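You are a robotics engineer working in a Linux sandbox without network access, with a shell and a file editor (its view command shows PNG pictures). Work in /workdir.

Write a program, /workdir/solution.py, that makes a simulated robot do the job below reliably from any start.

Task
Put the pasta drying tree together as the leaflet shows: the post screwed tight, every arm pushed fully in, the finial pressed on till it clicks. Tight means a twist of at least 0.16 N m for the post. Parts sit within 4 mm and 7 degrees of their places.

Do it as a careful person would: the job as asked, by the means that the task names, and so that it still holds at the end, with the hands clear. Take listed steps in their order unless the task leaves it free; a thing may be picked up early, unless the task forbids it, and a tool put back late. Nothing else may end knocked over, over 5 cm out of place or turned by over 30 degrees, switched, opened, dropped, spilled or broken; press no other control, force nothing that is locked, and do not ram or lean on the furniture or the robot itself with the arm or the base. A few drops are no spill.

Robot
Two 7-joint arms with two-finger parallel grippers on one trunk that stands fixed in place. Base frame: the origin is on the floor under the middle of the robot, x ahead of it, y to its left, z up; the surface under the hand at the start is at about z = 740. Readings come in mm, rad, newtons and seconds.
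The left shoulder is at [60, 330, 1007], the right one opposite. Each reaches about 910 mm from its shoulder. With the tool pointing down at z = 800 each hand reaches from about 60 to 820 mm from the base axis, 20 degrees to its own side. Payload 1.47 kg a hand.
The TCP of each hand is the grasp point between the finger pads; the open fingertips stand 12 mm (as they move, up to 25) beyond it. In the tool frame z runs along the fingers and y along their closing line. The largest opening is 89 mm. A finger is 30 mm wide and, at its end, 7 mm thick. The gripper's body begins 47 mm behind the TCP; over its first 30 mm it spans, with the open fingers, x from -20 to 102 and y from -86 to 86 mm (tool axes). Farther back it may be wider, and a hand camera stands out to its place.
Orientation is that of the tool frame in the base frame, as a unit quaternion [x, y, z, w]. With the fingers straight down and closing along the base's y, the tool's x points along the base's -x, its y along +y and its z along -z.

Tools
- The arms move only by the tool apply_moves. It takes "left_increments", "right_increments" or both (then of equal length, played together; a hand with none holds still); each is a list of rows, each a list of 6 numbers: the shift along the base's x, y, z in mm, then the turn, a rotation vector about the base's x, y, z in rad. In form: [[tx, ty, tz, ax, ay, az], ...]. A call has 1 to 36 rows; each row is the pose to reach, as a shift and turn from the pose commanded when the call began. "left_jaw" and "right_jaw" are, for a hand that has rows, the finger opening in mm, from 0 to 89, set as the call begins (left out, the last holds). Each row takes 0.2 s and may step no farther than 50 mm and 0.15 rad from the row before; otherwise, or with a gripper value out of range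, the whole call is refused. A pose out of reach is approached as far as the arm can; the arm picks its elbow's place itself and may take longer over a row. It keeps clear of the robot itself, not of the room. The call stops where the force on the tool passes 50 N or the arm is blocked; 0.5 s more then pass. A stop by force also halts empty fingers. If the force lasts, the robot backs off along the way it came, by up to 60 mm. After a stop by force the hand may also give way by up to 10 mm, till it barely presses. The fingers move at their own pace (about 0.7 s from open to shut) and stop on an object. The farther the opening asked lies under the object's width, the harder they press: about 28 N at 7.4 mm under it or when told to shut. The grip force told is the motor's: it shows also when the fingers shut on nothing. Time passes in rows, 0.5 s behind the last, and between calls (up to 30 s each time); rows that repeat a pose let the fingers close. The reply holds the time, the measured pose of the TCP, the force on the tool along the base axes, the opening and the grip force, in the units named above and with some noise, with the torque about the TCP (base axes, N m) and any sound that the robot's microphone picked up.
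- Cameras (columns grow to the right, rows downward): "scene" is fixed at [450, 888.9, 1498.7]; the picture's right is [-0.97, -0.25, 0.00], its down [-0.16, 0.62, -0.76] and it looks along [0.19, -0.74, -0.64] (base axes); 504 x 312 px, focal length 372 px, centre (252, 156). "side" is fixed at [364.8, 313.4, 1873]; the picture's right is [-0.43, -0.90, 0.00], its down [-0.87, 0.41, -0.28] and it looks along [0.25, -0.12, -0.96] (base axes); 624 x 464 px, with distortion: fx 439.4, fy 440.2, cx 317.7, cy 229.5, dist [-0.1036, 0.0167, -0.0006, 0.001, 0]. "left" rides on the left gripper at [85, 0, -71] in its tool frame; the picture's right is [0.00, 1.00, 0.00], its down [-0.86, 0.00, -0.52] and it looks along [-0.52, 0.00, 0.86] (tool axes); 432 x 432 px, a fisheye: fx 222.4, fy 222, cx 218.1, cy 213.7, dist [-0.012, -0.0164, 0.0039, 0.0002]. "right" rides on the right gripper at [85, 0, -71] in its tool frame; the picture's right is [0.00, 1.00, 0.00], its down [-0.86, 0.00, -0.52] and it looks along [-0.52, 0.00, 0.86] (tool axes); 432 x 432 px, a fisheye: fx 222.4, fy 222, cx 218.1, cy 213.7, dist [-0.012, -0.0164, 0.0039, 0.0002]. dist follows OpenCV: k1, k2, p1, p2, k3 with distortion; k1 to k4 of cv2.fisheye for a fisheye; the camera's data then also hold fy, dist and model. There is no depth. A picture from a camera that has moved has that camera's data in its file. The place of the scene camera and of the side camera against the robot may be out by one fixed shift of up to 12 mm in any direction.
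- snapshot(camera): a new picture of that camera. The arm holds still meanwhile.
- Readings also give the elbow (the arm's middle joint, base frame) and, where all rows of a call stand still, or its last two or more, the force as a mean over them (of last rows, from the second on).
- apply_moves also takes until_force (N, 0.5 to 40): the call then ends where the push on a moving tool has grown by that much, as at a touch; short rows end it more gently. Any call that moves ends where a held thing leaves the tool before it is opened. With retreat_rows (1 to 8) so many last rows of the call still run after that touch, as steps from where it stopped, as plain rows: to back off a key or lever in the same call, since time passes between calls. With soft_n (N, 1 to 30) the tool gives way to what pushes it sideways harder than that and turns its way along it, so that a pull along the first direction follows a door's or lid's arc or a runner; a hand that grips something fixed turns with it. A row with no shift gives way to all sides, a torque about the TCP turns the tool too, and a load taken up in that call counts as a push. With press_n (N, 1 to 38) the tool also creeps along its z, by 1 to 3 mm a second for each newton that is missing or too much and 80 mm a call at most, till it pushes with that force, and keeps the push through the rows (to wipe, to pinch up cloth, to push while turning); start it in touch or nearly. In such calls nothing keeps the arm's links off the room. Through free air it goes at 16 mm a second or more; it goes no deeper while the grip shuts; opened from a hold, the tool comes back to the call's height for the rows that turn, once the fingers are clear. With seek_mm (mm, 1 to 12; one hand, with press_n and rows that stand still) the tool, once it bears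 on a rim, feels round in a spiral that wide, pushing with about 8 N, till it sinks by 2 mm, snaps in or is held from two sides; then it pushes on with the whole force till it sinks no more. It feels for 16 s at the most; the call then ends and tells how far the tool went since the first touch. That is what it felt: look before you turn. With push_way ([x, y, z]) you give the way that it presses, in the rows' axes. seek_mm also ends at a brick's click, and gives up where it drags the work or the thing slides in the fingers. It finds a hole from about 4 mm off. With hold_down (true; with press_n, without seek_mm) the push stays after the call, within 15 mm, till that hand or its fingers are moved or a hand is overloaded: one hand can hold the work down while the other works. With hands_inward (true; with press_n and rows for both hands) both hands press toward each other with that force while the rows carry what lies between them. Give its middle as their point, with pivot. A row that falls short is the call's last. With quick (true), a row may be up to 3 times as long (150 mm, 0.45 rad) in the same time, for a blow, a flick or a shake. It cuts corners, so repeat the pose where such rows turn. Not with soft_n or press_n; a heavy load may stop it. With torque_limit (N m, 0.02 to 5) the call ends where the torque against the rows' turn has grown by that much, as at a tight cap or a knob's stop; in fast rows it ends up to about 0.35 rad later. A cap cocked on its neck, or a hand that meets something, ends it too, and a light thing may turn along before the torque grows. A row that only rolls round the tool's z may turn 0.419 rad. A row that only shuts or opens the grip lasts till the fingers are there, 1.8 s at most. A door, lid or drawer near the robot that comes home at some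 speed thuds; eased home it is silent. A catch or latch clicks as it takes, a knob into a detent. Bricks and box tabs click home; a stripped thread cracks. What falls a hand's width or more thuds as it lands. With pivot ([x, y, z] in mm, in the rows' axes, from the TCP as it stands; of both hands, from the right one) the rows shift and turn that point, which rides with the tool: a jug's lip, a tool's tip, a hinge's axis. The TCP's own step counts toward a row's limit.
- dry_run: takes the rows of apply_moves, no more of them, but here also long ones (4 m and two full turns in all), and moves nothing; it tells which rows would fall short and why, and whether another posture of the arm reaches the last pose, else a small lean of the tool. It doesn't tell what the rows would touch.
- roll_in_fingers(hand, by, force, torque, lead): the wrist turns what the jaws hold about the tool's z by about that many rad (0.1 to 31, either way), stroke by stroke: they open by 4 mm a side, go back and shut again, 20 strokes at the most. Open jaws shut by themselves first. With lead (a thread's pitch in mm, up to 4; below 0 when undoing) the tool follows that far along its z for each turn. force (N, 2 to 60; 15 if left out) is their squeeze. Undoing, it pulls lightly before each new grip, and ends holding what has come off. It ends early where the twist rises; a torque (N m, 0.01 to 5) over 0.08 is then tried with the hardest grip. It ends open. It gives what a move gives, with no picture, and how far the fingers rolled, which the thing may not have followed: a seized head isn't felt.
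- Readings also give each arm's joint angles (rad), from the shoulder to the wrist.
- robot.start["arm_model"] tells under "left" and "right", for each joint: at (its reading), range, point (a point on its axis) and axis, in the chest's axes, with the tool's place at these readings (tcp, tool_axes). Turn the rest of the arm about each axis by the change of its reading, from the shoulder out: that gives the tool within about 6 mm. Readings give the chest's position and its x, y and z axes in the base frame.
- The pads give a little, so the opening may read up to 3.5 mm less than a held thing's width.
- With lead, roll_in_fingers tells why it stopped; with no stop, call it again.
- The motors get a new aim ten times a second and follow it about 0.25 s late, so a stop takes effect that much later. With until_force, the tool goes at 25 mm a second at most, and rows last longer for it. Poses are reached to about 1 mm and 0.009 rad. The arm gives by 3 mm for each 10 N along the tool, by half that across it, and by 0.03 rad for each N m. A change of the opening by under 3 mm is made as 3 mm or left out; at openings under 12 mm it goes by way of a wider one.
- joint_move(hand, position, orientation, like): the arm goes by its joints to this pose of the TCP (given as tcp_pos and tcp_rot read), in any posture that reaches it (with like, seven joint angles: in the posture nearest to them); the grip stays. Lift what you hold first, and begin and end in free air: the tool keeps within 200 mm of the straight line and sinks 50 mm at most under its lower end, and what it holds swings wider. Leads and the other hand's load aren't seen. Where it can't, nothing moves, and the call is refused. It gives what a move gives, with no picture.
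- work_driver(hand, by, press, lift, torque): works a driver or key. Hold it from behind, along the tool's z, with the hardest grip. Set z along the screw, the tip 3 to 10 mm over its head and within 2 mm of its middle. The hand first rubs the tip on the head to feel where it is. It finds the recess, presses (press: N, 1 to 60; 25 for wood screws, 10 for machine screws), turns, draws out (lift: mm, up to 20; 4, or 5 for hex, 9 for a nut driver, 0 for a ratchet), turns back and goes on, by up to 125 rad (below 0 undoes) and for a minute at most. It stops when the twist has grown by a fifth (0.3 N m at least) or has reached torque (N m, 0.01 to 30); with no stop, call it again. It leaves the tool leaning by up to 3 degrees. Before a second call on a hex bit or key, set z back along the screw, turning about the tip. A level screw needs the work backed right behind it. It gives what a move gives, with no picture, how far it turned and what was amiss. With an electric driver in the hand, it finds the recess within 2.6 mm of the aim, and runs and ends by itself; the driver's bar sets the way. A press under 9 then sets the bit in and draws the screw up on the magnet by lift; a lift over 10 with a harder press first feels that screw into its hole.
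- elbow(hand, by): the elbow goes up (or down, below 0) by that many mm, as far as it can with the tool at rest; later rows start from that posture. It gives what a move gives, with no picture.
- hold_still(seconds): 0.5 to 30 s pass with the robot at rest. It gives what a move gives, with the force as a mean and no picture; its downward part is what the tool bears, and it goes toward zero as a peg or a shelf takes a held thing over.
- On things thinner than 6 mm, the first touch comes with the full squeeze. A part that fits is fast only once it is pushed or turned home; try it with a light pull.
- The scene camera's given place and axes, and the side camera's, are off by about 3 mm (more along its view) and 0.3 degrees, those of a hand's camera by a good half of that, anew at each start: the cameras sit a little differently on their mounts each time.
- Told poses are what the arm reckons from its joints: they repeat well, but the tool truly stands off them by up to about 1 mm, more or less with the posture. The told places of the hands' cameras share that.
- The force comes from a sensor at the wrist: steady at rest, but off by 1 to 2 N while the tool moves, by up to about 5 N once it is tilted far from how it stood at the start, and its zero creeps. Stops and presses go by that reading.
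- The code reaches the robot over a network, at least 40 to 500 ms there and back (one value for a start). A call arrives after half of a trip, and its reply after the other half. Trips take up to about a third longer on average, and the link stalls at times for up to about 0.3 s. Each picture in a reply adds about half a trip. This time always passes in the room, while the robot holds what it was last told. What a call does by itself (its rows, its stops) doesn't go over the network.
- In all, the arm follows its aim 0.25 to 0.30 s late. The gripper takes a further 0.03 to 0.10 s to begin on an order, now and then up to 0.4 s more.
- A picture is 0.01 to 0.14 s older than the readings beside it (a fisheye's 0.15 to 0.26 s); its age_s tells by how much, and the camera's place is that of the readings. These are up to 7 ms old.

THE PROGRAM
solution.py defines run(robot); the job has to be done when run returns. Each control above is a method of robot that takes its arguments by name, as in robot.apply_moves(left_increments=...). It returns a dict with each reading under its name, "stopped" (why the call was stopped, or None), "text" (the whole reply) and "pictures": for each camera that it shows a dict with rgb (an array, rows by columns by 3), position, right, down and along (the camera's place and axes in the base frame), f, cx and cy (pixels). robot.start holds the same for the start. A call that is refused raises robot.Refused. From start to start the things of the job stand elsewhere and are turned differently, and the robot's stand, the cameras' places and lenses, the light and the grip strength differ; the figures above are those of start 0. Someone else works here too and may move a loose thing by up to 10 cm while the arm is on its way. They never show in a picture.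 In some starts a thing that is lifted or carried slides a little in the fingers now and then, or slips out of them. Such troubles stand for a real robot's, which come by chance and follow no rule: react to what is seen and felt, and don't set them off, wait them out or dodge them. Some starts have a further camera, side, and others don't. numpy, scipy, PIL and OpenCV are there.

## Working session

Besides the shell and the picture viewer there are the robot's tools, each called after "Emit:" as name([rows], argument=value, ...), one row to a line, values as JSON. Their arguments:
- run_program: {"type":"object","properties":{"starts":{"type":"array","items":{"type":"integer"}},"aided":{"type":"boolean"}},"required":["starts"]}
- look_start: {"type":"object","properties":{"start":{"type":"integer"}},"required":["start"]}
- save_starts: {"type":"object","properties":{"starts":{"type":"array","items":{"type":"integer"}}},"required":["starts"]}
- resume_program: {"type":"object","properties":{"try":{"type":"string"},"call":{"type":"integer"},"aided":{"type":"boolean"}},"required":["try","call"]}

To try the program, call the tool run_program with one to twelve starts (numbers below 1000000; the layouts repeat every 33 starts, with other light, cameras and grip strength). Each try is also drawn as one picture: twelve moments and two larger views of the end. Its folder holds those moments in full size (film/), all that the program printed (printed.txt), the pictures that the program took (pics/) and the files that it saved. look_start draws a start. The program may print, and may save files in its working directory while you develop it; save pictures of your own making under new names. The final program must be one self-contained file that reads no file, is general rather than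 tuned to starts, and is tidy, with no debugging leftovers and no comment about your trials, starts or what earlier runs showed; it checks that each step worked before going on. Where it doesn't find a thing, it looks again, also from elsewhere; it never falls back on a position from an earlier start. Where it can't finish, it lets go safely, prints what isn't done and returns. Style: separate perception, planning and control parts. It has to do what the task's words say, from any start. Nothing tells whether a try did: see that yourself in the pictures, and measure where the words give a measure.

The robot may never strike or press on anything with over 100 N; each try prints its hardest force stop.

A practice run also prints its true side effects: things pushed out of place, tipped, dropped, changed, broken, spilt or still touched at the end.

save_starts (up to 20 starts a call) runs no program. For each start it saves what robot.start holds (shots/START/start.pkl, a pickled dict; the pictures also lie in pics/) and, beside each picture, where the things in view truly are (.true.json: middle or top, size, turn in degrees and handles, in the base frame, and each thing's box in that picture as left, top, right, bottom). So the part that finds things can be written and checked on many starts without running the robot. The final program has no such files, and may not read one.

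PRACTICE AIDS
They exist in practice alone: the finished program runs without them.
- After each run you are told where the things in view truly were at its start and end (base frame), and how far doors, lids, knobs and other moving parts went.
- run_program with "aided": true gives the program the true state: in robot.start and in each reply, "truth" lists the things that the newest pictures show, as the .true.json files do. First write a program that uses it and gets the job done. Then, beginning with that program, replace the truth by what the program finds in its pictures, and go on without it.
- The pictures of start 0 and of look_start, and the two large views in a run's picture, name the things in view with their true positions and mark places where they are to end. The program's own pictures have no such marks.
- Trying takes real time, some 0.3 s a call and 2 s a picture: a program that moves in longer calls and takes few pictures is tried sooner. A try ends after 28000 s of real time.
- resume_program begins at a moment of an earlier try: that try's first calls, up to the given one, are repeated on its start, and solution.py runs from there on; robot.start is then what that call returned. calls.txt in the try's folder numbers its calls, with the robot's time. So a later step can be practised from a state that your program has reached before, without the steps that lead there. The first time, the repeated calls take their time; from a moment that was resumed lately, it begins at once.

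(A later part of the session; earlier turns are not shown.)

```bash
cd /workdir && cat src/e_task.py
```

```text
# =============================================================================
# The job
# =============================================================================

TIGHT, TIGHTENING = 0.22, 0.34      # N m: the least twist to accept, and the twist to go for
WHOLE_THREAD = 2 * np.pi * (THREAD_TURNS + 0.3)
VIEWPOINTS = np.array([(600, 430, 1150), (600, -430, 1150), (650, 120, 1230), (650, -120, 1230),
                       (330, 60, 1230), (330, 500, 1100), (330, -500, 1100)], float)
STANDING_OUT = (2.3, 3.0, 3.5)      # how far an arm may stand out before it is given a first, second and third push
GOLDEN_ANGLE = np.pi * (3 - np.sqrt(5))


class Job:
    """The leaflet's steps in their order: post, head, arms from low to high, finial."""

    def __init__(self, robot):
        readings = dict(robot.start)
        self.robot, self.world = robot, World()
        self.hands = left, right = [Hand(robot, side, readings) for side in SIDES]
        left.other, right.other = right, left
        self.eyes = Eyes(robot, self.hands, self.world)
        self.planner = Planner(self.world)
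        self.room_known = self.tight = self.clicked = self.checked = False
        self.to_turn = WHOLE_THREAD     # what the post still has to be turned, at the most
        self.proud = []                 # fitted arms that stand out and are to be pushed
        self.stuck = []                 # those that still stand out after their last push
        self.pushes = Counter()
        self.station = None

    # ---- the order of work --------------------------------------------------

    def steps_left(self):
        world = self.world
        arms = len(world.fitted_arms())
        steps = [("the post is not on the base", self.stand_post, world.post.state == "fitted"),
                 ("the post is not screwed tight", self.screw_post, self.tight),
                 ("the head is not on the post", self.fit_head, world.head.state == "fitted"),
                 ("an arm is not pushed fully in", self.push_arm, not self.proud),
                 (f"only {arms} of {len(world.arms)} arms are in", self.fit_arm, arms == len(world.arms)),
                 ("the arms have not been looked over", self.look_over, self.checked),
                 ("the finial is not on the head", self.fit_finial, world.finial.state == "fitted"),
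                 ("the finial has not clicked", self.press_finial, self.clicked)]
        return [(lack, step) for lack, step, done in steps if not done]

    def work(self):
        in_a_row = in_all = 0
        while self.steps_left() and in_a_row < 10 and in_all < 40:
            try:
                if in_a_row or not self.room_known:
                    self.take_stock(put_down=in_a_row % 2 == 0)
                self.steps_left()[0][1]()
                in_a_row = 0
            except Setback as setback:
                print(f"Setback: {setback}.")
                if isinstance(setback, Slip):
                    self.world.catch(setback.part, setback.place)
                in_a_row, in_all = in_a_row + 1, in_all + 1

    def finish(self):
        """Leave nothing in the hands, take them away, and say how far the job got."""
        actions = Hand.withdraw, partial(self.put_down, for_good=True), self.park
        for action, _, hand in itertools.product(actions, range(2), self.hands):
            try:
                action(hand)
            except Setback as setback:
                print(f"While clearing up: {setback}.")
        lacks = [lack for lack, _ in self.steps_left()]
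        lacks += [f"arm {arm.hole + 1} does not go fully in" for arm in self.stuck if arm.state == "fitted"]
        print("Not done: " + "; ".join(lacks) + "." if lacks else "The tree is put together.")

    # ---- getting about and looking ------------------------------------------

    def travel(self, hand, joints):
        hand.withdraw()
        if not hand.other.stays and joints is not hand.lookout:
            self.park(hand.other)
        route = self.planner.travel(hand, joints)
        if route is None:
            raise Setback(f"the {hand.side} arm has no clear way")
        for posture in route:
            hand.go_by_joints(posture)

    def park(self, hand):
        hand.withdraw()
        if not hand.parked:
            self.travel(hand, hand.lookout)

    def go_to(self, hand, path, what):
        """Bring a hand to where a path begins."""
        if path is None:
            raise Setback(f"the {hand.side} hand has no way to {what}")
        self.travel(hand, path.first)

    def way_over_tree(self, height, tilts=(0.0,)):
        """The hand that comes down best on the tree to this height, and its path."""
        self.require(self.world.base)
        for hand in self.hands:
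            self.put_down(hand)
        ways = [(path.cost + 4 * tilt, hand, path) for hand in self.hands for tilt in tilts
                if (path := self.planner.way_from_above(hand, height, tilt=tilt))]
        if not ways:
            raise Setback("no hand gets over the tree")
        return min(ways, key=lambda way: way[0])[1:]

    def come_over_tree(self, hand, path):
        """Go to where a path down on the tree begins and centre there; returns where it then ends."""
        world, planned = self.world, self.world.base.pose.foot
        self.travel(hand, path.first)
        hand.set_jaw(62)
        view = self.eyes.hand_view(hand)
        self.eyes.follow(view, world.base)
        if world.head.state == "fitted":
            self.eyes.measure_head(view, [3 * X, 3 * Y])
        positions = path.positions + world.base.pose.foot - planned
        hand.move(path.rotation, positions[STAGE])
        hand.way_out = [hand.aim]
        return positions[GOAL]

    def take_stock(self, put_down):
        """Take the empty hands back and see where everything is, from more places if need be."""
        world, self.station = self.world, None
        for hand in self.hands:
            hand.withdraw()
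        for hand in sorted(self.hands, key=lambda hand: self.planner.travel(hand, hand.lookout) is None):
            if not hand.part:
                self.park(hand)
        if self.room_known:
            views = [self.eyes.hand_view(hand) for hand in self.hands]
        else:
            views, self.room_known = self.eyes.learn_room(), True
        self.eyes.confirm(views)
        lost = [part for part in world.kit if part.pose is None]
        if not any(self.eyes.search(views) for views in itertools.chain([views], self.further_views())):
            for part in world.kit:
                part.astray |= part.pose is None
        if world.fitted_arms() and world.base.pose is not None:
            self.eyes.measure_arms(views)
        for part in lost:
            if part.astray and part.pose is not None and part is not world.base and part.state == "loose":
                self.inspect(part)
        for hand in self.hands if put_down else ():
            self.put_down(hand)

    def look_from(self, *spots):
        """Views down from these spots, by a hand that gets to all of them; none if there is no such hand."""
        for hand in sorted(self.hands, key=lambda hand: (hand.stays, length(hand.arm.shoulder - spots[0]))):
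            if all(self.planner.way_to_view(hand, spot) for spot in spots):
                views = []
                for spot in spots:
                    self.go_to(hand, self.planner.way_to_view(hand, spot), "a viewpoint")
                    views.append(self.eyes.hand_view(hand))
                return views
        return []

    def further_views(self):
        for camera in ("scene", "side"):
            if camera in self.robot.start["pictures"]:
                yield [self.eyes.fixed_view(camera)]
        yield from filter(None, map(self.look_from, VIEWPOINTS))

    def inspect(self, part):
        """Look from two sides at a part that has gone astray, for it may lie on something."""
        across = Y if part.pose.upright else unit(np.cross(UP, part.pose.axis))
        for height in (190, 280, 460):
            over = at_height(part.middle, TABLE + height)
            if views := self.look_from(over + 0.29 * height * across, over - 0.29 * height * across):
                return self.eyes.triangulate(views, part)

    @staticmethod
    def require(part):
        if part.pose is None:
            raise Setback(f"the {part.shape.name} cannot be found")

    # ---- handling parts -----------------------------------------------------

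    def close_on(self, grasp, drag=None):
        """Come down on a loose part, measuring it on the way, and shut the jaws on it."""
        hand, part, hold, path = grasp.hand, grasp.part, grasp.hold, grasp.path
        self.planner.tries[hand, part, hold] += 1
        self.travel(hand, path.first)
        hand.set_jaw(hold.opening)
        for place in (STAGE, HOVER) if length(path.positions[HOVER] - hand.position) > 35 else (HOVER,):
            if place == HOVER:
                hand.advance(path.rotation, path.positions[HOVER])
            self.eyes.follow(self.eyes.hand_view(hand), part)
            path = self.planner.way_to_take(hand, part, hold, drag, only=path.index)
            if path is None or length(turn_vector(path.rotation @ hand.rotation.T)) > 0.4:
                raise Setback(f"the {part.shape.name} has to be taken in another way")
        hand.move(path.rotation, path.positions[HOVER])
        hand.way_out.append(hand.aim)
        goal = path.positions[GOAL]
        if hand.feel(goal, 4, (0, 4)) and length(hand.position - goal) > 3:
            part.doubted = True
            raise Setback(f"the fingers touched something on their way to the {part.shape.name}")
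        hand.grip(hold.width, part.shape.name)

    def take(self, grasp):
        hand, part = grasp.hand, grasp.part
        self.close_on(grasp)
        hand.in_hand = tip_first(part.shape, grasp.hold.centred(part.pose.seen_from(hand.rotation, hand.position)))
        hand.part, part.state, part.astray = part, "held", False
        hand.way_out[1:] = [(hand.aim[0], hand.aim[1] + 18 * UP)]
        hand.withdraw()

    @staticmethod
    def leave(hand, pose, state, path):
        """Open the jaws and go away from a part that has been put in its place."""
        hand.part.pose, hand.part.state = pose, state
        hand.way_out = [(hand.aim[0], hand.position + spot - path.positions[GOAL])
                        for spot in path.positions[:GOAL:-1]]
        hand.release()
        hand.withdraw()

    def put_down(self, hand, keep_clear=None, for_good=False):
        """Put what the hand carries in a free place."""
        if hand.part:
            keep_clear = keep_clear or self.tree_disc()
            path, pose = self.planner.way_to_rest(hand, hand.part, hand.in_hand, keep_clear, for_good)
            self.go_to(hand, path, f"a free place for the {hand.part.shape.name}")
            hand.advance(path.rotation, path.positions[HOVER])
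            hand.feel(path.positions[GOAL] - 6 * UP, 3, (0, 12))
            self.leave(hand, pose, "loose", path)

    def tree_disc(self):
        base = self.world.base.pose
        return [] if base is None else [at_height(base.foot, BASE.radius + 70)]

    def shift(self, parts, keep_clear):
        """Move one of these loose parts out of these discs (x, y, radius), to where it can be taken for fitting."""
        planner, hands = self.planner, [hand for hand in self.hands if not hand.part]
        for part in parts:
            if grasp := planner.grasp(part, "shift", hands,
                                      lambda hand, in_hand: planner.way_to_rest(hand, part, in_hand, keep_clear)[0]):
                self.take(grasp)
                return self.put_down(grasp.hand, keep_clear)
        raise Setback(f"the {parts[0].shape.name} is out of reach")

    def fetch(self, part, onward):
        """Get a part into a hand, held so that onward(hand, in_hand) finds a way; returns the hand."""
        self.require(part)
        for hand in self.hands:
            if hand.part is part and onward(hand, hand.in_hand):
                return hand
            self.put_down(hand)
        toppled = part.shape is FINIAL and not part.pose.upright        # it is stood up first, for a true hold
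        grasp = None if toppled else self.planner.grasp(part, "fit", self.hands, onward)
        if grasp is None:
            self.shift([part], self.tree_disc())
            grasp = self.planner.grasp(part, "fit", self.hands, onward)
        if grasp is None:
            raise Setback(f"the {part.shape.name} cannot be brought to its place")
        self.take(grasp)
        return grasp.hand

    def bring_over(self, part, height, depth):
        """Bring a part over a pin this long on the tree's axis; returns the hand and its path."""
        world = self.world

        def way(hand, in_hand):
            return self.planner.way_to_set(hand, part.shape, in_hand, Pose(world.on_axis(height), UP), depth)

        self.require(world.base)
        hand = self.fetch(part, way)
        path = way(hand, hand.in_hand)
        self.go_to(hand, path, "the top of the tree")
        self.eyes.follow(self.eyes.hand_view(hand), world.base)
        hand.move(*tool_pose(hand.in_hand, Pose(world.on_axis(hand.held_pose.foot[2]), UP), hand.aim[0][:, 1]))
        hand.way_out = [hand.aim]
        return hand, path

    def hover(self, hand, foot):
        """Hold the carried part upright with its foot here, and see how it sits; returns the view."""
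        hand.move(*tool_pose(hand.in_hand, Pose(foot, UP), hand.aim[0][:, 1]))
        view = self.eyes.hand_view(hand)
        self.eyes.measure_held(hand, view)
        return view

    @staticmethod
    def push_in(hand, seat, depth, force):
        """Slide the held part along its axis into a seat this deep; returns how far short it stops."""
        rotation, position = tool_pose(hand.in_hand, seat, hand.aim[0][:, 1])
        hand.move(rotation, position + max(hand.short_of(seat), depth + 4) * seat.axis)
        hand.feel(position - 8 * seat.axis, force, (0, 12), (depth + 4, depth + 13))
        return hand.short_of(seat)

    def find_pin(self, hand, height, depth, spacing, count):
        """Lower the held part over a pin, at spots ever farther from the measured one; tells whether it went on.

        A touch above the pin's top means that the part has slid down in the fingers; the search then starts over.
        """
        index = 0
        for _ in range(count):
            spot = self.world.on_axis(height) + spacing * np.sqrt(index) * level(GOLDEN_ANGLE * index)
            short = self.push_in(hand, Pose(spot, UP), depth, 4)
            if short < -3.5:
                raise Setback(f"the {hand.part.shape.name} has gone down beside its pin")
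            if short < depth - 4:
                self.world.place_tree(spot)
                return True
            index += 1
            if short > depth + 1.5:
                hand.in_hand, index = hand.in_hand.shifted((depth - short) * hand.in_hand.axis), 0
< truncated lines 303-420 >
...        twist = self.twist_post(hand)
            if twist >= TIGHT:
                print(f"The post is tight, at {twist:.2f} N m.")
                helper.withdraw()
                return
            hand.roll(turn_vector(start @ hand.rotation.T)[2])
        self.to_turn = WHOLE_THREAD
        raise Setback("the post does not get tight")

    def twist_post(self, hand):
        """Turn the post until it resists, then on in small steps; returns the twist that it bears."""
        slack, twist = hand.torque[2], 0.0
        self.grip_post(hand)
        for _ in range(14 if hand.roll(-0.8, step=0.04, torque_limit=TIGHT) else 0):
            hand.roll(-0.012)
            twist = hand.torque[2] - slack
            if twist >= TIGHTENING:
                break
        hand.release()
        return twist

    # ---- the head and the arms ----------------------------------------------

    def fit_head(self):
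        world = self.world
        hand, path = self.stack(world.head, SHOULDER, TENON_LENGTH)
        if abs(hand.held_pose.foot[2] - SHOULDER) > 3:
            hand.press(-UP, 12)
            self.eyes.measure_held(hand, self.eyes.hand_view(hand))
        if hand.held_pose.foot[2] - SHOULDER > 4:
            raise Setback("the head does not go all the way down")
        self.leave(hand, Pose(world.on_axis(SHOULDER), UP), "fitted", path)

    def fit_arm(self):
        """Fit an arm to the lowest empty hole, and look whether it is fully in."""
        world = self.world
        self.require(world.base)
        holes = sorted(set(range(len(world.arms))) - {arm.hole for arm in world.fitted_arms()})
        hand = self.fetch_arm(holes)
        arm, path = hand.part, self.face_hole(hand, hand.in_hand, holes[0])
        try:
            home = self.insert_arm(hand, holes[0])
        except Slip as slip:
            if length((slip.place - world.base.pose.foot)[:2]) < HEAD.radius - 5:
                self.note_in_hole(arm, holes[0])
            raise
        self.note_in_hole(arm, holes[0])
        self.leave(hand, arm.pose, "fitted", path)
        if arm.stands_out(self.see_arm(hand, arm)) < 8 and home:
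            self.proud.remove(arm)
        print(f"Arm {arm.hole + 1} is in its hole.")

    def note_in_hole(self, arm, hole):
        """An arm is in a hole, and counts as standing out until it is seen not to."""
        arm.state, arm.hole = "fitted", hole
        self.world.turn_head(self.world.hole_heading)
        self.proud.append(arm)

    def see_arm(self, hand, arm):
        """A fitted arm's pose as the hand's camera shows it, or as it should be if that is not clear."""
        view = self.eyes.hand_view(hand)
        pose = self.eyes.locate_arm(view, arm)
        if pose is None:
            self.check_there(view, arm)
        return pose or arm.pose

    def check_there(self, view, arm):
        if self.eyes.is_gone([view], arm):
            self.proud, self.pushes[arm] = [other for other in self.proud if other is not arm], 0
            arm.lose()
            raise Setback("an arm has not stayed in its hole")

    def fetch_arm(self, holes):
        """Get an arm into a hand and settle which hand holds the head; returns the hand with the arm."""
        world, planner = self.world, self.planner
        for _ in range(4):
            for hand in self.hands:
                if hand.part:
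                    self.station = planner.station(hand, hand.in_hand, holes)
                    if self.station:
                        return hand
                    self.put_down(hand)
            arms = [arm for arm in world.parts("loose") if arm.shape is DOWEL]
            if not arms:
                raise Setback("no further arm can be found")
            if station := self.station:
                hand = station.holder.other
                own = [arm for arm in arms if arm.middle[1] * np.sign(hand.arm.shoulder[1]) > 0]
                if grasp := self.best_arm(own, hand, lambda *held: planner.way_to_hole(*held, holes[0], station)):
                    self.take(grasp)
                    return hand
                self.leave_station()
            grasps = [grasp for hand in self.hands if (grasp := self.best_arm(arms, hand))]
            for grasp in sorted(grasps, key=lambda grasp: grasp.cost):
                if planner.station(grasp.hand, tip_first(DOWEL, grasp.hold.in_hand()), holes):
                    self.take(grasp)
                    break
            else:
                self.shift(arms, self.tree_disc())
        raise Setback("no arm can be brought to the head")

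    def best_arm(self, arms, hand, onward=None):
        grasps = [self.planner.grasp(arm, "fit", [hand], onward) for arm in arms]
        return min(filter(None, grasps), key=lambda grasp: grasp.cost, default=None)

    def leave_station(self):
        self.station = None
        for hand in self.hands:
            hand.withdraw()

    def face_hole(self, hand, in_hand, hole):
        """Bring the hand before the head, and have the other turn a hole toward it; returns the way in."""
        world, station, holder = self.world, self.station, hand.other
        path = self.planner.way_to_hole(hand, in_hand, hole, station)
        self.go_to(hand, path, "the head")
        if not holder.busy:
            hand.busy = True
            self.come_over_tree(holder, station.holder_path)
            if holder.feel(world.on_axis(holder_height(world)), 4):
                raise Setback("the fingers touched something on their way to the head")
            holder.busy = True
        if world.hole_heading is None:
            self.find_holes(hand)
        self.turn_head(wrap(station.heading - world.hole_heading - HOLE_ANGLES[hole]))
        return path

    def find_holes(self, hand):
        """Look at the bare head from the side, turning it if its holes do not show well."""
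        heading = self.station.heading
        hand.advance(hand.aim[0], hand.aim[1] - 110 * level(heading) + 25 * UP)
        for _ in range(4):
            view = self.eyes.hand_view(hand)
            self.eyes.measure_head(view, [2 * level(heading + np.pi / 2)])
            if self.eyes.measure_holes(view):
                return hand.withdraw()
            self.turn_head(1.2)
        raise Setback("the holes in the head cannot be made out")

    def turn_head(self, angle):
        """Turn the head on its tenon. The holder ends as it began, and presses the tree onto the table."""
        world, holder = self.world, self.station.holder
        holder.release()
        self.eyes.measure_head(self.eyes.hand_view(holder), [2 * X, 2 * Y])
        holder.move(self.station.holder_path.rotation, world.on_axis(holder_height(world)))
        top = holder.way_out[0][1][2]
        try:
            run_up = np.sign(angle) * min(abs(angle), holder.roll_room(-np.sign(angle)))
            holder.roll(-run_up)
            holder.grip(2 * HEAD.radius, "head")
            start = holder.rotation
            holder.roll(angle, step=0.2)
            if world.hole_heading is not None:
                world.turn_head(world.hole_heading + heading_of(holder.rotation[:, 0]) - heading_of(start[:, 0]))
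            if abs(angle - run_up) > 0.05:
                holder.release()
                holder.roll(run_up - angle)
                holder.grip(2 * HEAD.radius, "head")
        finally:
            holder.way_out = [(holder.aim[0], at_height(holder.position, top))]
        holder.shift(-2.5 * UP)

    def insert_arm(self, hand, hole):
        """Push the held arm into a hole; tells whether it went to the bottom.

        If it meets the rim it has slid in the fingers: it is measured anew, then tried higher and lower.
        """
        world, eyes = self.world, self.eyes

        def stand_off(gap):
            seat = world.arm_pose(hole)
            return tool_pose(hand.in_hand, seat.shifted((HOLE_DEPTH + gap) * seat.axis), hand.aim[0][:, 1])

        hand.advance(*stand_off(45))
        for attempt, pitch in enumerate((0, 0, -0.024, 0.024, -0.048, 0.048, -0.072)):
            if attempt < 2:
                hand.move(*stand_off(12), pace=0.4)
                view = eyes.hand_view(hand)
                eyes.measure_head(view, [2 * np.cross(UP, world.arm_pose(hole).axis)])
                eyes.measure_held(hand, view, touched=attempt > 0)
                rise, measured = attempt * eyes.measure_hole(view, hole), hand.in_hand
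            hand.in_hand = measured.turned(pitch * Y, ARM_GRIP)
            seat = world.arm_pose(hole).shifted(rise * UP)
            slack = hand.other.torque[2]
            short = self.push_in(hand, seat, HOLE_DEPTH, 5)
            if short < HOLE_DEPTH - 6:
                short = self.ease_in(hand, hand.position - short * seat.axis, seat.axis, slack)
            if short < 10:
                return short < 4
            if short > HOLE_DEPTH - 6 and attempt == 0:
                hand.in_hand = hand.in_hand.shifted((HOLE_DEPTH - short) * hand.in_hand.axis)
            hand.way_out[1:] = [stand_off(12)]
        raise Setback("the arm does not go into its hole")

    @staticmethod
    def ease_in(hand, home, back, slack):
        """Press an arm home; returns how far the hand stays back from its place for that.

        An arm that binds sideways twists the head in the other hand, which then turns along.
        """
        for goes_left in (3, 2, 1, 0):
            hand.press(-back, 7)
            short, twist = (hand.position - home) @ back, hand.other.torque[2] - slack
            if short < 0 or abs(twist) < 0.045 or not goes_left:
                return short
            hand.other.roll(0.03 * np.sign(twist))

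    def push_arm(self):
        """Push home an arm that stands out, with shut fingers on its end, which rises as the arm goes in."""
        world, arm = self.world, self.proud[0]
        self.require(world.base)
        self.proud.remove(arm)
        self.pushes[arm] += 1
        self.checked = False
        if not (self.station and self.planner.way_to_hole(self.station.holder.other, PUSHING, arm.hole, self.station)):
            self.leave_station()
            stations = [self.planner.station(hand, PUSHING, [arm.hole]) for hand in self.hands]
            self.station = min(filter(None, stations), key=lambda station: station.cost, default=None)
        if self.station is None:
            raise Setback("the arm that stands out cannot be reached")
        hand = self.station.holder.other
        hand.set_jaw(0)
        path = self.face_hole(hand, PUSHING, arm.hole)
        world.turn_head(heading_of(self.see_arm(hand, arm).axis) - HOLE_ANGLES[arm.hole])
        seat = world.arm_pose(arm.hole)
        rotation, home = tool_pose(PUSHING, seat.shifted(-6 * UP), path.rotation[:, 1])
        back = unit(seat.axis - 0.4 * UP)
        hand.advance(rotation, home + 30 * back)
        slack = hand.other.torque[2]
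        if not hand.feel(home - 6 * back, 5, (0, 20)):
            raise Setback("the fingers have missed the end of the arm")
        self.ease_in(hand, home, back, slack)
        hand.way_out.append((rotation, home + 20 * back))
        hand.withdraw()

    def look_over(self):
        """See from above, and from as many sides as it takes, that every arm is still fully in."""
        self.require(self.world.base)
        self.leave_station()
        for hand in self.hands:
            self.put_down(hand)
            hand.set_jaw(0)
        measures, headings = {arm: [] for arm in self.world.fitted_arms()}, []
        while len(headings) < 4 and (unseen := [arm for arm in measures if not measures[arm]]):
            ways = [(path.cost, hand, path) for hand in self.hands
                    if (path := self.planner.way_to_survey(hand, unseen, headings))]
            if not ways:
                raise Setback("no hand gets over the tree to look at it")
            _, hand, path = min(ways, key=lambda way: way[0])
            self.travel(hand, path.first)
            headings.append(heading_of(path.rotation[:, 0]))
            self.survey(hand, measures)
        self.stuck, self.checked = [], True
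        for arm, pushes in ((arm, self.pushes[arm]) for arm in measures):
            protrusion = np.mean(measures[arm] or [STANDING_OUT[1]])        # unseen, it gets one push to be sure
            if protrusion > STANDING_OUT[min(pushes, 2)]:
                (self.proud if pushes < 3 else self.stuck).append(arm)

    def survey(self, hand, measures):
        """Add to each arm's measures how far it is seen to stand out."""
        hand.run(np.zeros((1, 6)))
        view = self.eyes.hand_view(hand)
        seen = self.eyes.survey(view)
        if not seen:
            self.eyes.follow(view, self.world.base)
        for arm in measures:
            if arm in seen:
                measures[arm].append(seen[arm])
            elif seen and not measures[arm]:
                self.check_there(view, arm)

    # ---- the finial ---------------------------------------------------------

    def fit_finial(self):
        self.leave_station()
        for hand in self.hands:
            hand.clicked = False
        hand, path = self.bring_over(self.world.finial, HEAD_TOP, PEG_LENGTH)
        self.find_peg(hand)
        self.press_till_click(hand, (10, 14, 18))
        self.leave(hand, Pose(self.world.on_axis(HEAD_TOP), UP), "fitted", path)

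    def find_peg(self, hand):
        """Set the finial on its peg, which is measured with the finial held beside it."""
        world = self.world
        for spacing in (0.4, 0.5, 0.7):
            beside = world.on_axis(HEAD_TOP + PEG_LENGTH + 20) - 45 * level(heading_of(hand.rotation[:, 0]))
            self.eyes.measure_head(self.hover(hand, beside), [3 * X, 3 * Y], above=140)
            if self.find_pin(hand, HEAD_TOP, PEG_LENGTH, spacing, 20):
                return
        raise Setback("the finial does not go onto its peg")

    def press_till_click(self, hand, forces):
        for force in forces:
            if not hand.clicked:
                hand.press(-UP, force)
        if hand.clicked:
            print("The finial has clicked.")
            self.clicked, self.checked = True, False

    def press_finial(self):
        """Press on the ball with shut fingers, harder than the grip could."""
        finial = self.world.finial
        hand, path = self.way_over_tree(HEAD_TOP + FINIAL.length + fingertip(0), (0.0, 0.15, 0.3))
        proud = self.touch_top(hand, self.come_over_tree(hand, path))
        if proud is None:
            finial.lose()
        elif proud > PEG_LENGTH - 2:
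            finial.state, finial.pose = "loose", finial.pose.shifted(proud * UP)
        if finial.state != "fitted":
            raise Setback("the finial is not on its peg")
        self.press_till_click(hand, (18, 25, 32, 38))
        hand.withdraw()
        if not self.clicked:
            raise Setback("the finial does not click")


def run(robot):
    job = Job(robot)
    try:
        job.work()
    finally:
        job.finish()
```

```bash
cd /workdir && sed -n 300,425p src/e_task.py; cat src/d_control.py
```

```text
            index += 1
            if short > depth + 1.5:
                hand.in_hand, index = hand.in_hand.shifted((depth - short) * hand.in_hand.axis), 0
            hand.shift(11 * UP)
        return False

    def stack(self, part, height, depth):
        """Set a part over a pin this long on the tree's axis; returns the hand and its path."""
        world = self.world
        hand, path = self.bring_over(part, height, depth)
        for spacing in (1.0, 1.3, 1.8):
            self.eyes.follow(self.hover(hand, world.on_axis(height + depth + 28)), world.base)
            if self.find_pin(hand, height, depth, spacing, 10):
                return hand, path
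        raise Setback(f"the {part.shape.name} does not go onto its pin")

    @staticmethod
    def touch_top(hand, goal):
        """Feel down with shut fingers; returns how far over the goal they touch, or None."""
        hand.set_jaw(0)
        return hand.position[2] - goal[2] if hand.feel(goal - 5 * UP, 3, (0, 18)) else None

    # ---- the base and the post ----------------------------------------------

    def place_base(self):
        """Slide the base by its stud to where both hands reach over it."""
        world = self.world
        for _ in range(5):
            self.require(world.base)
            site, blockers, usable = plan_site(world, np.array([hand.arm.shoulder for hand in self.hands]))
            drag = site - world.base.pose.foot
            if not usable:
                raise Setback("there is no place for the base that both hands reach")
            if length(drag) < 1:
                return
            for hand in self.hands:
                self.put_down(hand)
            if blockers:
                track = np.linspace(world.base.pose.foot, site, 8)
                self.shift(blockers, [at_height(spot, BASE.radius + 50) for spot in track])
                continue
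            grasp = self.planner.grasp(world.base, "shift", self.hands, drag=drag)
            if grasp is None:
                raise Setback("the base is out of reach")
            hand = grasp.hand
            self.close_on(grasp, drag)
            start = hand.position
            try:
                hand.move(hand.aim[0], hand.aim[1] + site - world.base.pose.foot, pace=0.3)
            finally:
                moved = hand.position - start
                hand.way_out = [(rotation, position + moved) for rotation, position in hand.way_out[:1]]
                world.place_tree(world.base.pose.foot + moved)
            hand.withdraw()
            self.eyes.follow(self.eyes.hand_view(hand), world.base)
        raise Setback("the base does not come to a good place")

    def stand_post(self):
        world = self.world
        self.place_base()
        hand, path = self.stack(world.post, BASE_TOP + THREAD_LENGTH, STUD_LENGTH - THREAD_LENGTH)
        self.leave(hand, Pose(world.on_axis(BASE_TOP + THREAD_LENGTH), UP), "fitted", path)
        self.to_turn = WHOLE_THREAD

    def screw_post(self):
        """Run the post down its thread, then tighten it while the other hand holds the base down."""
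        world = self.world
        hand, path = self.way_over_tree(SHOULDER + 10)
        goal = self.come_over_tree(hand, path)
        try:
            if hand.feel(goal, 5):
                raise Setback("the fingers touched something on their way to the post")
            self.run_down(hand)
            world.place_tree(hand.position)
            self.tighten(hand)
        finally:
            hand.way_out = [(hand.aim[0], at_height(hand.position, path.positions[STAGE, 2]))]
        hand.withdraw()
        hand.way_out = [hand.aim]
        proud = self.touch_top(hand, world.on_axis(SHOULDER + TENON_LENGTH + fingertip(0)))
        hand.withdraw()
        if proud is None or proud > THREAD_LENGTH / 2:
            self.to_turn = WHOLE_THREAD
            raise Setback("the post is not down on the base")
        self.tight = True

    def grip_post(self, hand):
        try:
            hand.grip(2 * POST.radius, "post")
        except Setback:
            if hand.opening < 15:
                self.world.post.lose()
            raise

    def run_down(self, hand):
        """Turn the post in long strokes. The base is free and turns along once the post is down."""
        while self.to_turn > 0:
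            hand.roll(hand.roll_room(1))
            self.grip_post(hand)
            hand.shift(-UP)
            stroke = hand.roll_room(-1)
            if hand.roll(-stroke):
                raise Setback("the post does not turn")
            self.to_turn -= stroke
            hand.release()

    def tighten(self, hand):
        helper = hand.other
        away = heading_of(hand.position - helper.arm.shoulder)
        hand.roll(np.clip((away + 0.3 - heading_of(hand.rotation[:, 0])) % (2 * np.pi), 0.9, hand.roll_room(1)))
        hand.busy = True
        path = self.planner.way_to_brace(helper)
        helper.set_jaw(0)
        self.go_to(helper, path, "the rim of the base")
        helper.advance(path.rotation, path.positions[HOVER])
        if not helper.feel(path.positions[GOAL] - 8 * UP, 3, (0, 10)):
            raise Setback("the base is not felt under the fingers")
        helper.press(-UP, 15, hold_down=True)
        for _ in range(9):
            start = hand.rotation
            twist = self.twist_post(hand)
            if twist >= TIGHT:
                print(f"The post is tight, at {twist:.2f} N m.")
                helper.withdraw()
                return
            hand.roll(turn_vector(start @ hand.rotation.T)[2])
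# =============================================================================
# Control
# =============================================================================

class Hand:
    """Moves one arm, and keeps track of what its gripper holds."""

    def __init__(self, robot, side, readings):
        self.robot, self.side, self.readings = robot, side, readings
        self.arm = Arm(robot.start, side)
        self.other = None
        self.camera_place = CAMERA_IN_TOOL
        self.commanded = None       # rotation and position, while they are known
        self.width = None           # of what the jaws are shut on
        self.part = None            # that it carries
        self.in_hand = None         # that part's pose in the tool frame
        self.way_out = []           # tool poses that lead back to free air, the nearest last
        self.busy = False           # whether it works on the tree together with the other hand
        self.clicked = False
        rotation = pointing(0.0, CAMERA_TILT)
        position = np.array([390, 0.88 * self.arm.shoulder[1], TABLE + 510]) - rotation @ CAMERA_IN_TOOL
        self.lookout = self.arm.postures(rotation[None], position[None])[0][0, 0]

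    def reading(self, name):
        return np.array(self.readings[f"{self.side}_{name}"], float)

    position = property(lambda self: self.reading("tcp_pos"))
    rotation = property(lambda self: Rotation.from_quat(self.reading("tcp_rot")).as_matrix())
    joints = property(lambda self: self.reading("joint angles"))
    opening = property(lambda self: float(np.clip(self.reading("gripper_width"), 0, 89)))
    force = property(lambda self: self.reading("contact_force"))
    torque = property(lambda self: self.reading("ft_torque"))
    aim = property(lambda self: self.commanded or (self.rotation, self.position))
    stays = property(lambda self: self.busy or self.part is not None)
    parked = property(lambda self: np.abs(self.joints - self.lookout).max() < 0.25)
    held_pose = property(lambda self: self.in_hand.moved(self.rotation, self.position))

    def short_of(self, seat):
        """How far the held part still has to go along its axis to take this pose."""
        return (self.held_pose.foot - seat.foot) @ seat.axis

    def tool_balls(self):
        balls = hand_balls(self.opening)
        return np.vstack([balls, part_balls(self.part.shape, self.in_hand)]) if self.part else balls

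    def balls(self, joints=None):
        return self.arm.balls((self.joints if joints is None else joints)[None], self.tool_balls())[0]

    def call(self, control, **arguments):
        try:
            reply = getattr(self.robot, control)(**arguments)
        except self.robot.Refused as refusal:
            raise Refusal(f"the {self.side} arm refused: {refusal}") from refusal
        self.readings.update(reply)
        self.clicked |= any(sound in str(reply.get("heard")) for sound in ("snap", "click"))
        if self.part and self.opening < self.width - 4.5:
            part, self.part = self.part, None
            part.lose()
            raise Slip(part, self.held_pose.foot)
        return reply

    def picture(self):
        return self.call("snapshot", camera=self.side)["pictures"][self.side]

    def run(self, rows, jaw=None, **options):
        """Play rows, which count from the commanded pose; returns why they were stopped, or None."""
        rows, before, self.commanded = np.asarray(rows, float), self.commanded, None
        if jaw is not None:
            options[f"{self.side}_jaw"] = float(jaw)
        stopped = self.call("apply_moves", **{f"{self.side}_increments": rows.tolist()}, **options)["stopped"]
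        if before and not stopped and length(before[1] + rows[-1, :3] - self.position) < 12:
            self.commanded = turn(rows[-1, 3:]) @ before[0], before[1] + rows[-1, :3]
        elif before or stopped or rows.any():
            self.commanded = self.rotation, self.position
        return stopped

    def move(self, rotation, position, pace=0.7):
        """Go straight to a pose, starting and ending gently. After a press, the first go falls short."""
        for goes_left in (0,) if self.commanded else (2, 1, 0):
            step = np.append(position - self.aim[1], turn_vector(rotation @ self.aim[0].T))
            count = int(np.clip(np.ceil(1.5 * max(length(step[:3]) / 48, length(step[3:]) / 0.145) / pace), 1, 35))
            share = np.append(np.arange(1, count + 1) / count, 1)
            stopped = self.run(np.outer(share ** 2 * (3 - 2 * share), step))
            if stopped or not goes_left or length(position - self.position) < 3:
                break
            self.commanded = None
        if stopped or length(position - self.position) > 15:
            raise Setback(f"the {self.side} hand was held up ({stopped or 'out of reach'})")

    def advance(self, rotation, position):
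        """Move, and remember the way back."""
        self.way_out.append(self.aim)
        self.move(rotation, position)

    def shift(self, vector):
        self.run([np.append(vector, np.zeros(3))])

    def feel(self, goal, force, *slow):
        """Go toward a position until a touch, slowly in these ranges of the way left; tells whether it touched."""
        way = goal - self.aim[1]
        left = np.linspace(length(way), 0, 200)
        paces = np.full(len(left), 5.0)
        for low, high in slow:
            paces[(left >= low) & (left <= high)] = 1.0
        rows = np.cumsum(length(way) / len(left) / paces)
        count = int(np.clip(np.ceil(rows[-1]), 1, 35))
        shares = np.interp(np.linspace(0, rows[-1], count + 1)[1:], rows, np.linspace(0, 1, len(left)))
        return bool(self.run(np.outer(np.append(shares, 1), np.append(way, np.zeros(3))), until_force=force))

    def press(self, way, force, **options):
        """Push with this force. The commanded pose then lies deeper than the tool by an unknown amount."""
        if not self.run(np.zeros((5, 6)), press_n=force, push_way=list(map(float, way)), **options):
            self.commanded = None

    def roll(self, angle, step=0.4, **options):
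        """Turn about the vertical through the TCP, with the tool pointing straight down."""
        count = int(np.clip(np.ceil(abs(angle) / step), 1, 35))
        rows = np.outer(np.append(np.arange(1, count + 1), count) * angle / count, np.append(np.zeros(3), UP))
        return self.run(rows, **options) if abs(angle) > 0.005 else None

    def roll_room(self, direction):
        """How far the wrist can still roll counterclockwise (1) or clockwise (-1), seen from above."""
        wrist = self.joints[6]
        room = wrist - self.arm.low[6] if direction * self.arm.roll_sign > 0 else self.arm.high[6] - wrist
        return max(room - 0.12, 0.0)

    def set_jaw(self, opening):
        for _ in range(3):
            if abs(self.opening - opening) >= 4:
                self.run(np.zeros((1, 6)), opening)

    def grip(self, width, name):
        """Shut the jaws on a thing this wide."""
        self.width = width
        self.run(np.zeros((1, 6)), 0)
        for _ in range(3):
            if self.opening > width + 1.5:
                self.run(np.zeros((1, 6)), 0)
        if not width - 4 < self.opening < width + 2.5:
            raise Setback(f"the {self.side} hand did not get hold of the {name}")

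    def release(self):
        width, self.width, self.part = self.width, None, None
        if width is not None:
            self.set_jaw(min(max(width, self.opening) + 18, 89))
            self.commanded = self.rotation, self.position       # the arm lets up as the jaws open

    def withdraw(self):
        """Let go of anything that it does not carry, and go back to free air the way it came."""
        self.busy = False
        if not self.part:
            self.release()
        while self.way_out:
            self.move(*self.way_out.pop())

    def go_by_joints(self, joints, halvings=3):
        """Go to a posture; a move that the robot refuses as a whole is made in halves."""
        rotation, position = (value[0] for value in self.arm.forward(joints[None])[:2])
        self.commanded = None
        try:
            reply = self.call("joint_move", hand=self.side, position=position.tolist(), like=joints.tolist(),
                              orientation=Rotation.from_matrix(rotation).as_quat().tolist())
        except Refusal:
            if not halvings:
                raise
            self.go_by_joints((self.joints + joints) / 2, halvings - 1)
            return self.go_by_joints(joints, halvings - 1)
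        if reply["stopped"]:
            raise Setback(f"the {self.side} arm was held up ({reply['stopped']})")
        self.commanded = rotation, position
```

```bash
cd /workdir/dev && cat mock.py
```

```text
from common import *
LAY=pickle.load(open('/workdir/dev/layouts.pkl','rb'))
class Refused(Exception): pass
class O:
    def __init__(s,sh,pose): s.shape,s.pose,s.on,s.by=sh,pose,None,None
class Mock:
    Refused=Refused
    def __init__(m,s,log=False,move=None,drop=None):
        d=start(s); m.d=d; L=LAY[s%33]; m.L=L; m.log=log; m.t=0; m.n=0; m.npic=0; m.warn={}; m.rng=np.random.default_rng(s); m.move=move; m.drop=drop; m.grips=0
        m.obj=[O(NAMES[n],Pose(f,a)) for n,f,a,y in L['obj']]; g=lambda sh:[o for o in m.obj if o.shape is sh][0]
        m.base,m.post,m.head,m.fin=g(BASE),g(POST),g(HEAD),g(FINIAL); m.yaw=np.radians([y for n,f,a,y in L['obj'] if 'head' in n][0]+180); m.screw=0
        m.arm={h:Arm(d,h) for h in SIDES}; m.q={h:np.array(d[h+'_joint angles'],float) for h in SIDES}; m.w={h:88.7 for h in SIDES}; m.has={h:None for h in SIDES}; m.tq={h:0 for h in SIDES}; m.braced=False; m.snap=False; m.snapn=12 if s%3 else 20; m.creep=()
        m.cam={}
        for h in SIDES:
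            P=d['pictures'][h]; R,p=tool(d,h); m.cam[h]=(np.array([P[k] for k in('right','down','along')])@R,R.T@(np.array(P['position'])-p))
        m.rests=[o.pose for o in m.obj if o.shape is DOWEL]
        m.start={**d,**m.read(),'pictures':{c:m.render(c) for c in('left','right')}|{c:None for c in('scene','side')}}
    def pose(m,h): R,p=m.arm[h].forward(m.q[h][None])[:2]; return R[0],p[0]
    def read(m,stopped=None,**k):
        r={'stopped':stopped,'clock':m.t,**k}
        for h in SIDES:
            R,p=m.pose(h); r.update({h+'_tcp_pos':p,h+'_tcp_rot':Rotation.from_matrix(R).as_quat(),h+'_joint angles':m.q[h].copy(),h+'_gripper_width':m.w[h],h+'_contact_force':np.zeros(3),h+'_ft_torque':m.tq[h]*UP})
        return r
    def render(m,c):
        P=dict(m.d['pictures'][c])
        if c in SIDES:
            R,p=m.pose(c); A=m.cam[c][0]@R.T; P.update(right=A[0],down=A[1],along=A[2],position=p+R@m.cam[c][1])
        H,W=P['rgb'].shape[:2]; P['rgb']=np.full((H,W,3),(90,115,85),np.uint8); v=View(P); u=(np.stack(np.meshgrid(np.arange(W),np.arange(H)),-1)-v.centre)/v.focal; r=length(u)+1e-9
        ray=(np.dstack([u*(np.sin(r*(1+.012*r*r+.012*r**4))/r)[...,None],np.cos(r*(1+.012*r*r+.012*r**4))]) if v.fisheye else np.dstack([u,np.ones((H,W))]))@v.axes
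        t=(TABLE-v.position[2])/np.minimum(ray[...,2],-1e-3); G=v.position+ray*t[...,None]; fr,wall,sl=m.L['edges']
        im=P['rgb'].copy(); im[(G[...,0]<fr)|(abs(G[...,1])>700)]=(60,45,45); im[G[...,0]>wall]=(190,185,170)
        polys=[]
        def add(cloud,col,bias=0):
            if ((cloud-v.position)@v.axes[2]).max()>0: polys.append((length(cloud.mean(0)-v.position)+bias,v.project(v.outline(cloud)),col))
        if m.L['leaf']:
            e,hd=m.L['leaf']; s=level(hd+np.pi/2)*210; up=LEAFLET_LEAN*level(hd)+265*UP
            add(np.array([e+a*s+b*up for a in np.linspace(-1,1,9) for b in np.linspace(0,1,9)]),(225,222,205),2000)
        for o in m.obj:
            for cl in (FITTED_DOWEL if o.shape is DOWEL and o.on else o.shape).clouds(o.pose): add(cl,(90,50,30) if o.shape is HEAD else (200,155,95),900 if o.shape is BASE else 0)
        hd=m.head.pose; dh=min(length(cl.mean(0)-v.position) for cl in HEAD.clouds(hd)[:1])
        if m.head.on:
            for z,a in zip(HOLE_HEIGHTS,HOLE_ANGLES+m.yaw):
                ar=np.linspace(0,6.28,24); M,N=head_surface(hd,a+np.arcsin(6.5*np.cos(ar)/21),z+6.5*np.sin(ar))
                if (unit(v.position-M)*N).sum(-1).min()>0: polys.append((dh-0.1,v.project(M),(25,15,10)))
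        for h in SIDES:
            R,p=m.pose(h); tip,i=fingertip(m.w[h]),m.w[h]/2+.35
            for sg in(1,-1): add(np.array(list(itertools.product((-15,15),(sg*i,sg*(i+7)),(tip-40,tip))))@R.T+p,(22,22,22),-30)
        for _,pl,col in sorted(polys,key=lambda x:-x[0]): cv2.fillPoly(im,[np.round(pl*16).astype(np.int32)],col,cv2.LINE_8,4)
        P['rgb']=np.clip(cv2.GaussianBlur(im,(0,0),0.8)+m.rng.normal(0,2,im.shape),0,255).astype(np.uint8); return P
    def snapshot(m,camera):
        m.npic+=1; P=m.render(camera); m.lastpic=P; return m.read(pictures={camera:P})
    def w_(m,k,v=None):
        if k not in m.warn: m.warn[k]=(m.n,v); m.log and print('   WARN',k,v)
    def tree(m):
        c=m.base.pose.foot
        if m.post.on: m.post.pose=Pose(at_height(c,BASE_TOP+max(0,5-m.screw/6.283*1.25)),UP)
        if m.head.on: m.head.pose=Pose(at_height(c,SHOULDER),UP)
        if m.fin.on: m.fin.pose=Pose(at_height(c,HEAD_TOP),UP)
        for o in m.obj:
            if o.shape is DOWEL and o.on:
                u=level(m.yaw+HOLE_ANGLES[o.on-1]); o.pose=Pose(at_height(c,SHOULDER+HOLE_HEIGHTS[o.on-1])+u*o.r,unit(u-0.033*UP))
    def setq(m,h,q):
        R0,p0=m.pose(h); m.q[h]=q; R,p=m.pose(h); o=m.has[h]; a=turn_vector(R@R0.T)[2]
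        if (q<m.arm[h].low-0.15).any() or (q>m.arm[h].high+0.15).any(): m.w_('joint limit '+h,q)
        if o is m.base: o.pose=o.pose.shifted((p-p0)*(1,1,0))
        elif o is m.post and o.on: m.screw=min(m.screw-a,8*np.pi); m.tq[h]=m.tq[h] if abs(a)<0.003 else 0.4 if m.screw>=8*np.pi-1e-3 and m.braced and a<0 else 0
        elif o is m.head and o.on: m.yaw+=a
        elif o and o.shape is DOWEL and o.on: o.r=max(ARM_START,o.r+(p-p0)@o.pose.axis)
        elif o: o.pose=o.by.moved(R,p)
        m.tree()
        if m.move and o is None:
            t=m.move[0](m)
            if length(t.pose.point(t.shape.length/2)-p)<m.move[1]:
                for _ in range(200):
                    c=t.pose.shifted(level(m.rng.uniform(0,6.3))*m.rng.uniform(40,100)); B=part_balls(t.shape,c) if t.shape is not BASE else np.array([[*c.point(13),95]])
                    if c.foot[0]>m.L['edges'][0]+60 and all(so.gap(B).min()>10 for x in m.obj if x is not t for so in Part(x.shape,x.pose).solids(0)): t.pose=c; break
                m.move=None
        if m.drop and o and not o.on and m.grips==m.drop and p[2]>m.zg+60 and o is not m.base:
            c=o.pose.point(o.shape.length/2); u=level(m.rng.uniform(0,6.3))
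            for k in range(200):
                q_=Pose(at_height(c+m.rng.normal(0,10+k,3),TABLE+o.shape.radius)-u*o.shape.length/2,u)
                if q_.foot[0]>m.L['edges'][0]+60 and all(so.gap(part_balls(o.shape,q_)).min()>8 for x in m.obj if x is not o for so in Part(x.shape,x.pose).solids(0)) and all(length(r.point(80)-q_.point(o.shape.length/2))>130 for r in m.rests): break
            o.pose=q_; m.has[h]=None; m.w[h]=0; m.drop=None
        B=m.arm[h].balls(q[None],hand_balls(m.w[h]))[0]; ot='left' if h=='right' else 'right'; B2=m.arm[ot].balls(m.q[ot][None],hand_balls(m.w[ot]))[0]
        g=(cdist(B[:,:3],B2[:,:3])-B[:,3:]-B2[:,3]).min()
        if g<5: m.w_('arm-arm',round(g))
        if (B[:,2]-B[:,3]).min()<TABLE-.5: m.w_('table')
        Bh=part_balls(o.shape,o.pose)-(0,0,0,0.25*o.shape.radius) if o and not o.on and o is not m.base else None
        for x in m.obj:
            if x is m.has[h] or length(x.pose.foot-p)>600: continue
            so=Part(x.shape,x.pose).solids(0); g=min(s.gap(B).min() for s in so)
            if g<-1.5 and not (m.w[h]<5 and x.on and x.shape in (DOWEL,FINIAL) and g>-4): m.w_(f'{h} hits {x.shape.name}',round(g))
            if Bh is not None and not(x.on or x is m.base) and min(s.gap(Bh).min() for s in so)<-1: m.w_(f'held {o.shape.name} hits {x.shape.name}')
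    def tip(m,o): return min((o.pose,o.pose.reversed(160)),key=lambda q:length((q.foot-m.base.pose.foot)[:2]))
    def contact(m,h):
        o=m.has[h]; R,p=m.pose(h); c=m.base.pose.foot
        if o is None:
            if m.w[h]>5: return False
            f=p+R@(-15,0,25); f2=p+R@(0,0,25)
            if length((f-c)[:2])<89 and f[2]<=BASE_TOP: m.braced=True; return True
            if m.fin.on and length((f2-c)[:2])<10: return f2[2]<=HEAD_TOP+36
            e=p+R@(15,0,25)
            for x in m.obj:
                if x.shape is DOWEL and x.on:
                    d=e-x.pose.point(160)
                    if length(d)<5 and d@x.pose.axis<0: x.r=max(ARM_START,x.r+d@x.pose.axis); m.tree(); m.w_('pushed %d'%x.on,round(length(d),1)); return x.r<=ARM_START
            return bool(m.post.on) and length((f2-c)[:2])<10 and f2[2]<=m.post.pose.foot[2]+134
        if o.shape is DOWEL and m.head.on and o.pose.foot[2]>880:
            q=m.tip(o); d=q.foot-c; r=d@unit(q.axis*(1,1,0))
            if r>21: return False
            k=np.argmin(abs(q.foot[2]-SHOULDER-HOLE_HEIGHTS)); u=level(m.yaw+HOLE_ANGLES[k]); e=np.hypot(q.foot[2]-SHOULDER-HOLE_HEIGHTS[k],np.cross(u,d)[2])
            if r>19: m.err=e
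            if e>2 and not o.on: m.w_(f'rim {k}',round(e,1)); return True
            return r<=ARM_START
        for t,z,dp,tol in((m.post,771,7,1.5),(m.head,SHOULDER,24,3),(m.fin,HEAD_TOP+1,9,0.7)):
            e=length((o.pose.foot-c)[:2])
            if o is t and e<20:
                if e>tol and o.pose.foot[2]<=z+dp: m.w_('rim '+o.shape.name,round(e,1)); return True
                return o.pose.foot[2]<=z
        return np.vstack(o.shape.clouds(o.pose))[:,2].min()<=(754 if o.shape is DOWEL else TABLE)
    def jaw(m,h,w):
        R,p=m.pose(h); o=m.has[h]; c=m.base.pose.foot
        if w>m.w[h]:
            m.w[h]=w; m.has[h]=None; m.tq[h]=0
            if o and not o.on and o is not m.base:
                if o.shape is DOWEL and o.pose.foot[2]>880:
                    q=m.tip(o); o.on=1+int(np.argmin(abs(q.foot[2]-SHOULDER-HOLE_HEIGHTS))); o.r=(q.foot-c)@q.axis
                elif length((o.pose.foot-c)[:2])<4: o.on=1
                else:
                    low=np.vstack(o.shape.clouds(o.pose))[:,2].min()-(754 if o.shape is DOWEL else TABLE)
                    if low>1.5: m.w_('dropped '+o.shape.name,low)
                m.tree()
            return
        if o: return
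        for x in m.obj:
            al=np.arange(0,38 if x is m.base else x.shape.length,1.); Q=x.pose.seen_from(R,p); P=Q.point(al); rad=np.where(al>26,4.,0) if x is m.base else x.shape.radius_at(al)
            ok=(abs(P[:,0])<15)&(P[:,2]<fingertip(2*rad.max()))&(P[:,2]>-20)&(abs(P[:,1])+rad<m.w[h]/2+.5)&(rad>0)
            if ok.any() and 2*rad[ok].max()>w:
                i=np.flatnonzero(ok)[ok.sum()//2]; m.w[h]=2*rad[ok].max()-.4; m.has[h]=x
                if not x.on and x is not m.base: a=unit(Q.axis*(1,0,1)); x.by=Pose(P[i]*(1,0,1)-al[i]*a,a); x.pose=x.by.moved(R,p); m.grips+=1; m.zg=p[2]
                return
        m.w[h]=w
    def apply_moves(m,**k):
        h='left' if 'left_increments' in k else 'right'; rows=np.array(k[h+'_increments']); m.n+=1; m.t+=0.6+.2*len(rows); R0,p0=m.pose(h); stopped=None; ex={}
        st=np.diff(np.vstack([np.zeros(6),rows]),axis=0); roll=not rows[:,:5].any()
        if len(rows)>36 or length(st[:,:3]).max()>50 or length(st[:,3:]).max()>(0.419 if roll else 0.15): raise Refused('row too long')
        if h+'_jaw' in k: m.jaw(h,k[h+'_jaw'])
        if m.has[h] is None and not k.get('hold_down') and m.w[h]<5: m.braced=False
        if 'seek_mm' in k: o=m.has[h]; rows=np.array([[*(m.base.pose.foot-o.pose.foot)[:2],-z,0,0,0] for z in np.arange(0,30,.5)])
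        elif 'press_n' in k:
            rows=np.array([[*(np.array(k['push_way'])*z),0,0,0] for z in np.arange(0,30,.5)])
            if (m.fin.on or m.has[h] is m.fin) and k['press_n']>m.snapn and k['push_way'][2]<-.9:
                ex['heard']='snap'; m.snap=True
                for x in m.obj:
                    if x.shape is DOWEL and x.on in m.creep: x.r+=4
                m.tree()
        elif 'until_force' in k: rows=np.outer(np.linspace(0,1,int(length(rows[-1,:3])/(0.6 if m.has[h] or m.w[h]<5 else 8))+2)[1:],rows[-1])
        for r in rows if rows.any() else ():
            q,ok=m.arm[h].solve(m.q[h][None],(turn(r[3:])@R0)[None],(p0+r[:3])[None],1)
            for _ in range(6):
                R,p=m.arm[h].forward(q)[:2]
                if length(p[0]-p0-r[:3])<0.05: break
                q=m.arm[h].solve(q,(turn(r[3:])@R0)[None],(p0+r[:3]+(p0+r[:3]-p[0])/(length(p0+r[:3]-p[0])+1e-9)*1.6*0)[None],2)[0] if length(p[0]-p0-r[:3])>1.6 else m.fine(h,q,turn(r[3:])@R0,p0+r[:3])
            m.setq(h,q[0])
            if ('until_force' in k or 'press_n' in k) and m.contact(h): stopped='force' if 'until_force' in k else None; break
            if 'torque_limit' in k and m.tq[h]: stopped='torque'; break
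        if m.log: print(m.n,h,'move',len(rows),m.pose(h)[1],round(m.w[h],1),{a:b for a,b in k.items() if 'incr' not in a},stopped)
        return m.read(stopped,**ex)
    def fine(m,h,q,R,p):
        r,x,P,A=m.arm[h].forward(q); e=np.r_[(p-x[0])/300,turn_vector(R@r[0].T)]; J=np.hstack([np.cross(A[0],x[0]-P[0])/300,A[0]]).T
        return q+np.linalg.lstsq(J,e,rcond=1e-3)[0]
    def joint_move(m,hand,position,orientation,like):
        m.n+=1; q0=m.q[hand]; q1=np.array(like); m.t+=.6+abs(q1-q0).max()/.8
        for q in np.linspace(q0,q1,int(abs(q1-q0).max()*12)+2)[1:]: m.setq(hand,q)
        if m.log: print(m.n,hand,'joint',np.array(position),q1)
        return m.read()
    def ok(m): return m.post.on and m.screw>=8*np.pi and m.head.on and m.snap and sorted(o.on or 0 for o in m.obj if o.shape is DOWEL)==list(range(1,9)) and max(o.r for o in m.obj if o.shape is DOWEL)<ARM_START+2
if __name__=='__main__':
    import io,contextlib,traceback
    log='-v' in sys.argv; opt=dict(a.split('=') for a in sys.argv[1:] if '=' in a)
    for s in [int(a) for a in sys.argv[1:] if a.isdigit()]:
        mv=(lambda m:getattr(m,opt['move']),130) if 'move' in opt else None
        m=Mock(s,log,mv,int(opt.get('drop',0))); t0=time.time(); out=io.StringIO(); m.creep=eval(opt.get('creep','()'))
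        try:
            with contextlib.redirect_stdout(sys.stdout if log else out): S.run(m)
        except Exception: traceback.print_exc()
        msgs=[l for l in out.getvalue().split('\n') if l and not l.startswith(('Arm ','The '))]
        print(s,'OK' if m.ok() else 'FAIL',f'sim {m.t:.0f}s calls {m.n} pics {m.npic} cpu {time.time()-t0:.0f}s grips {m.grips}',m.warn,list(dict.fromkeys(msgs)),flush=True)
```

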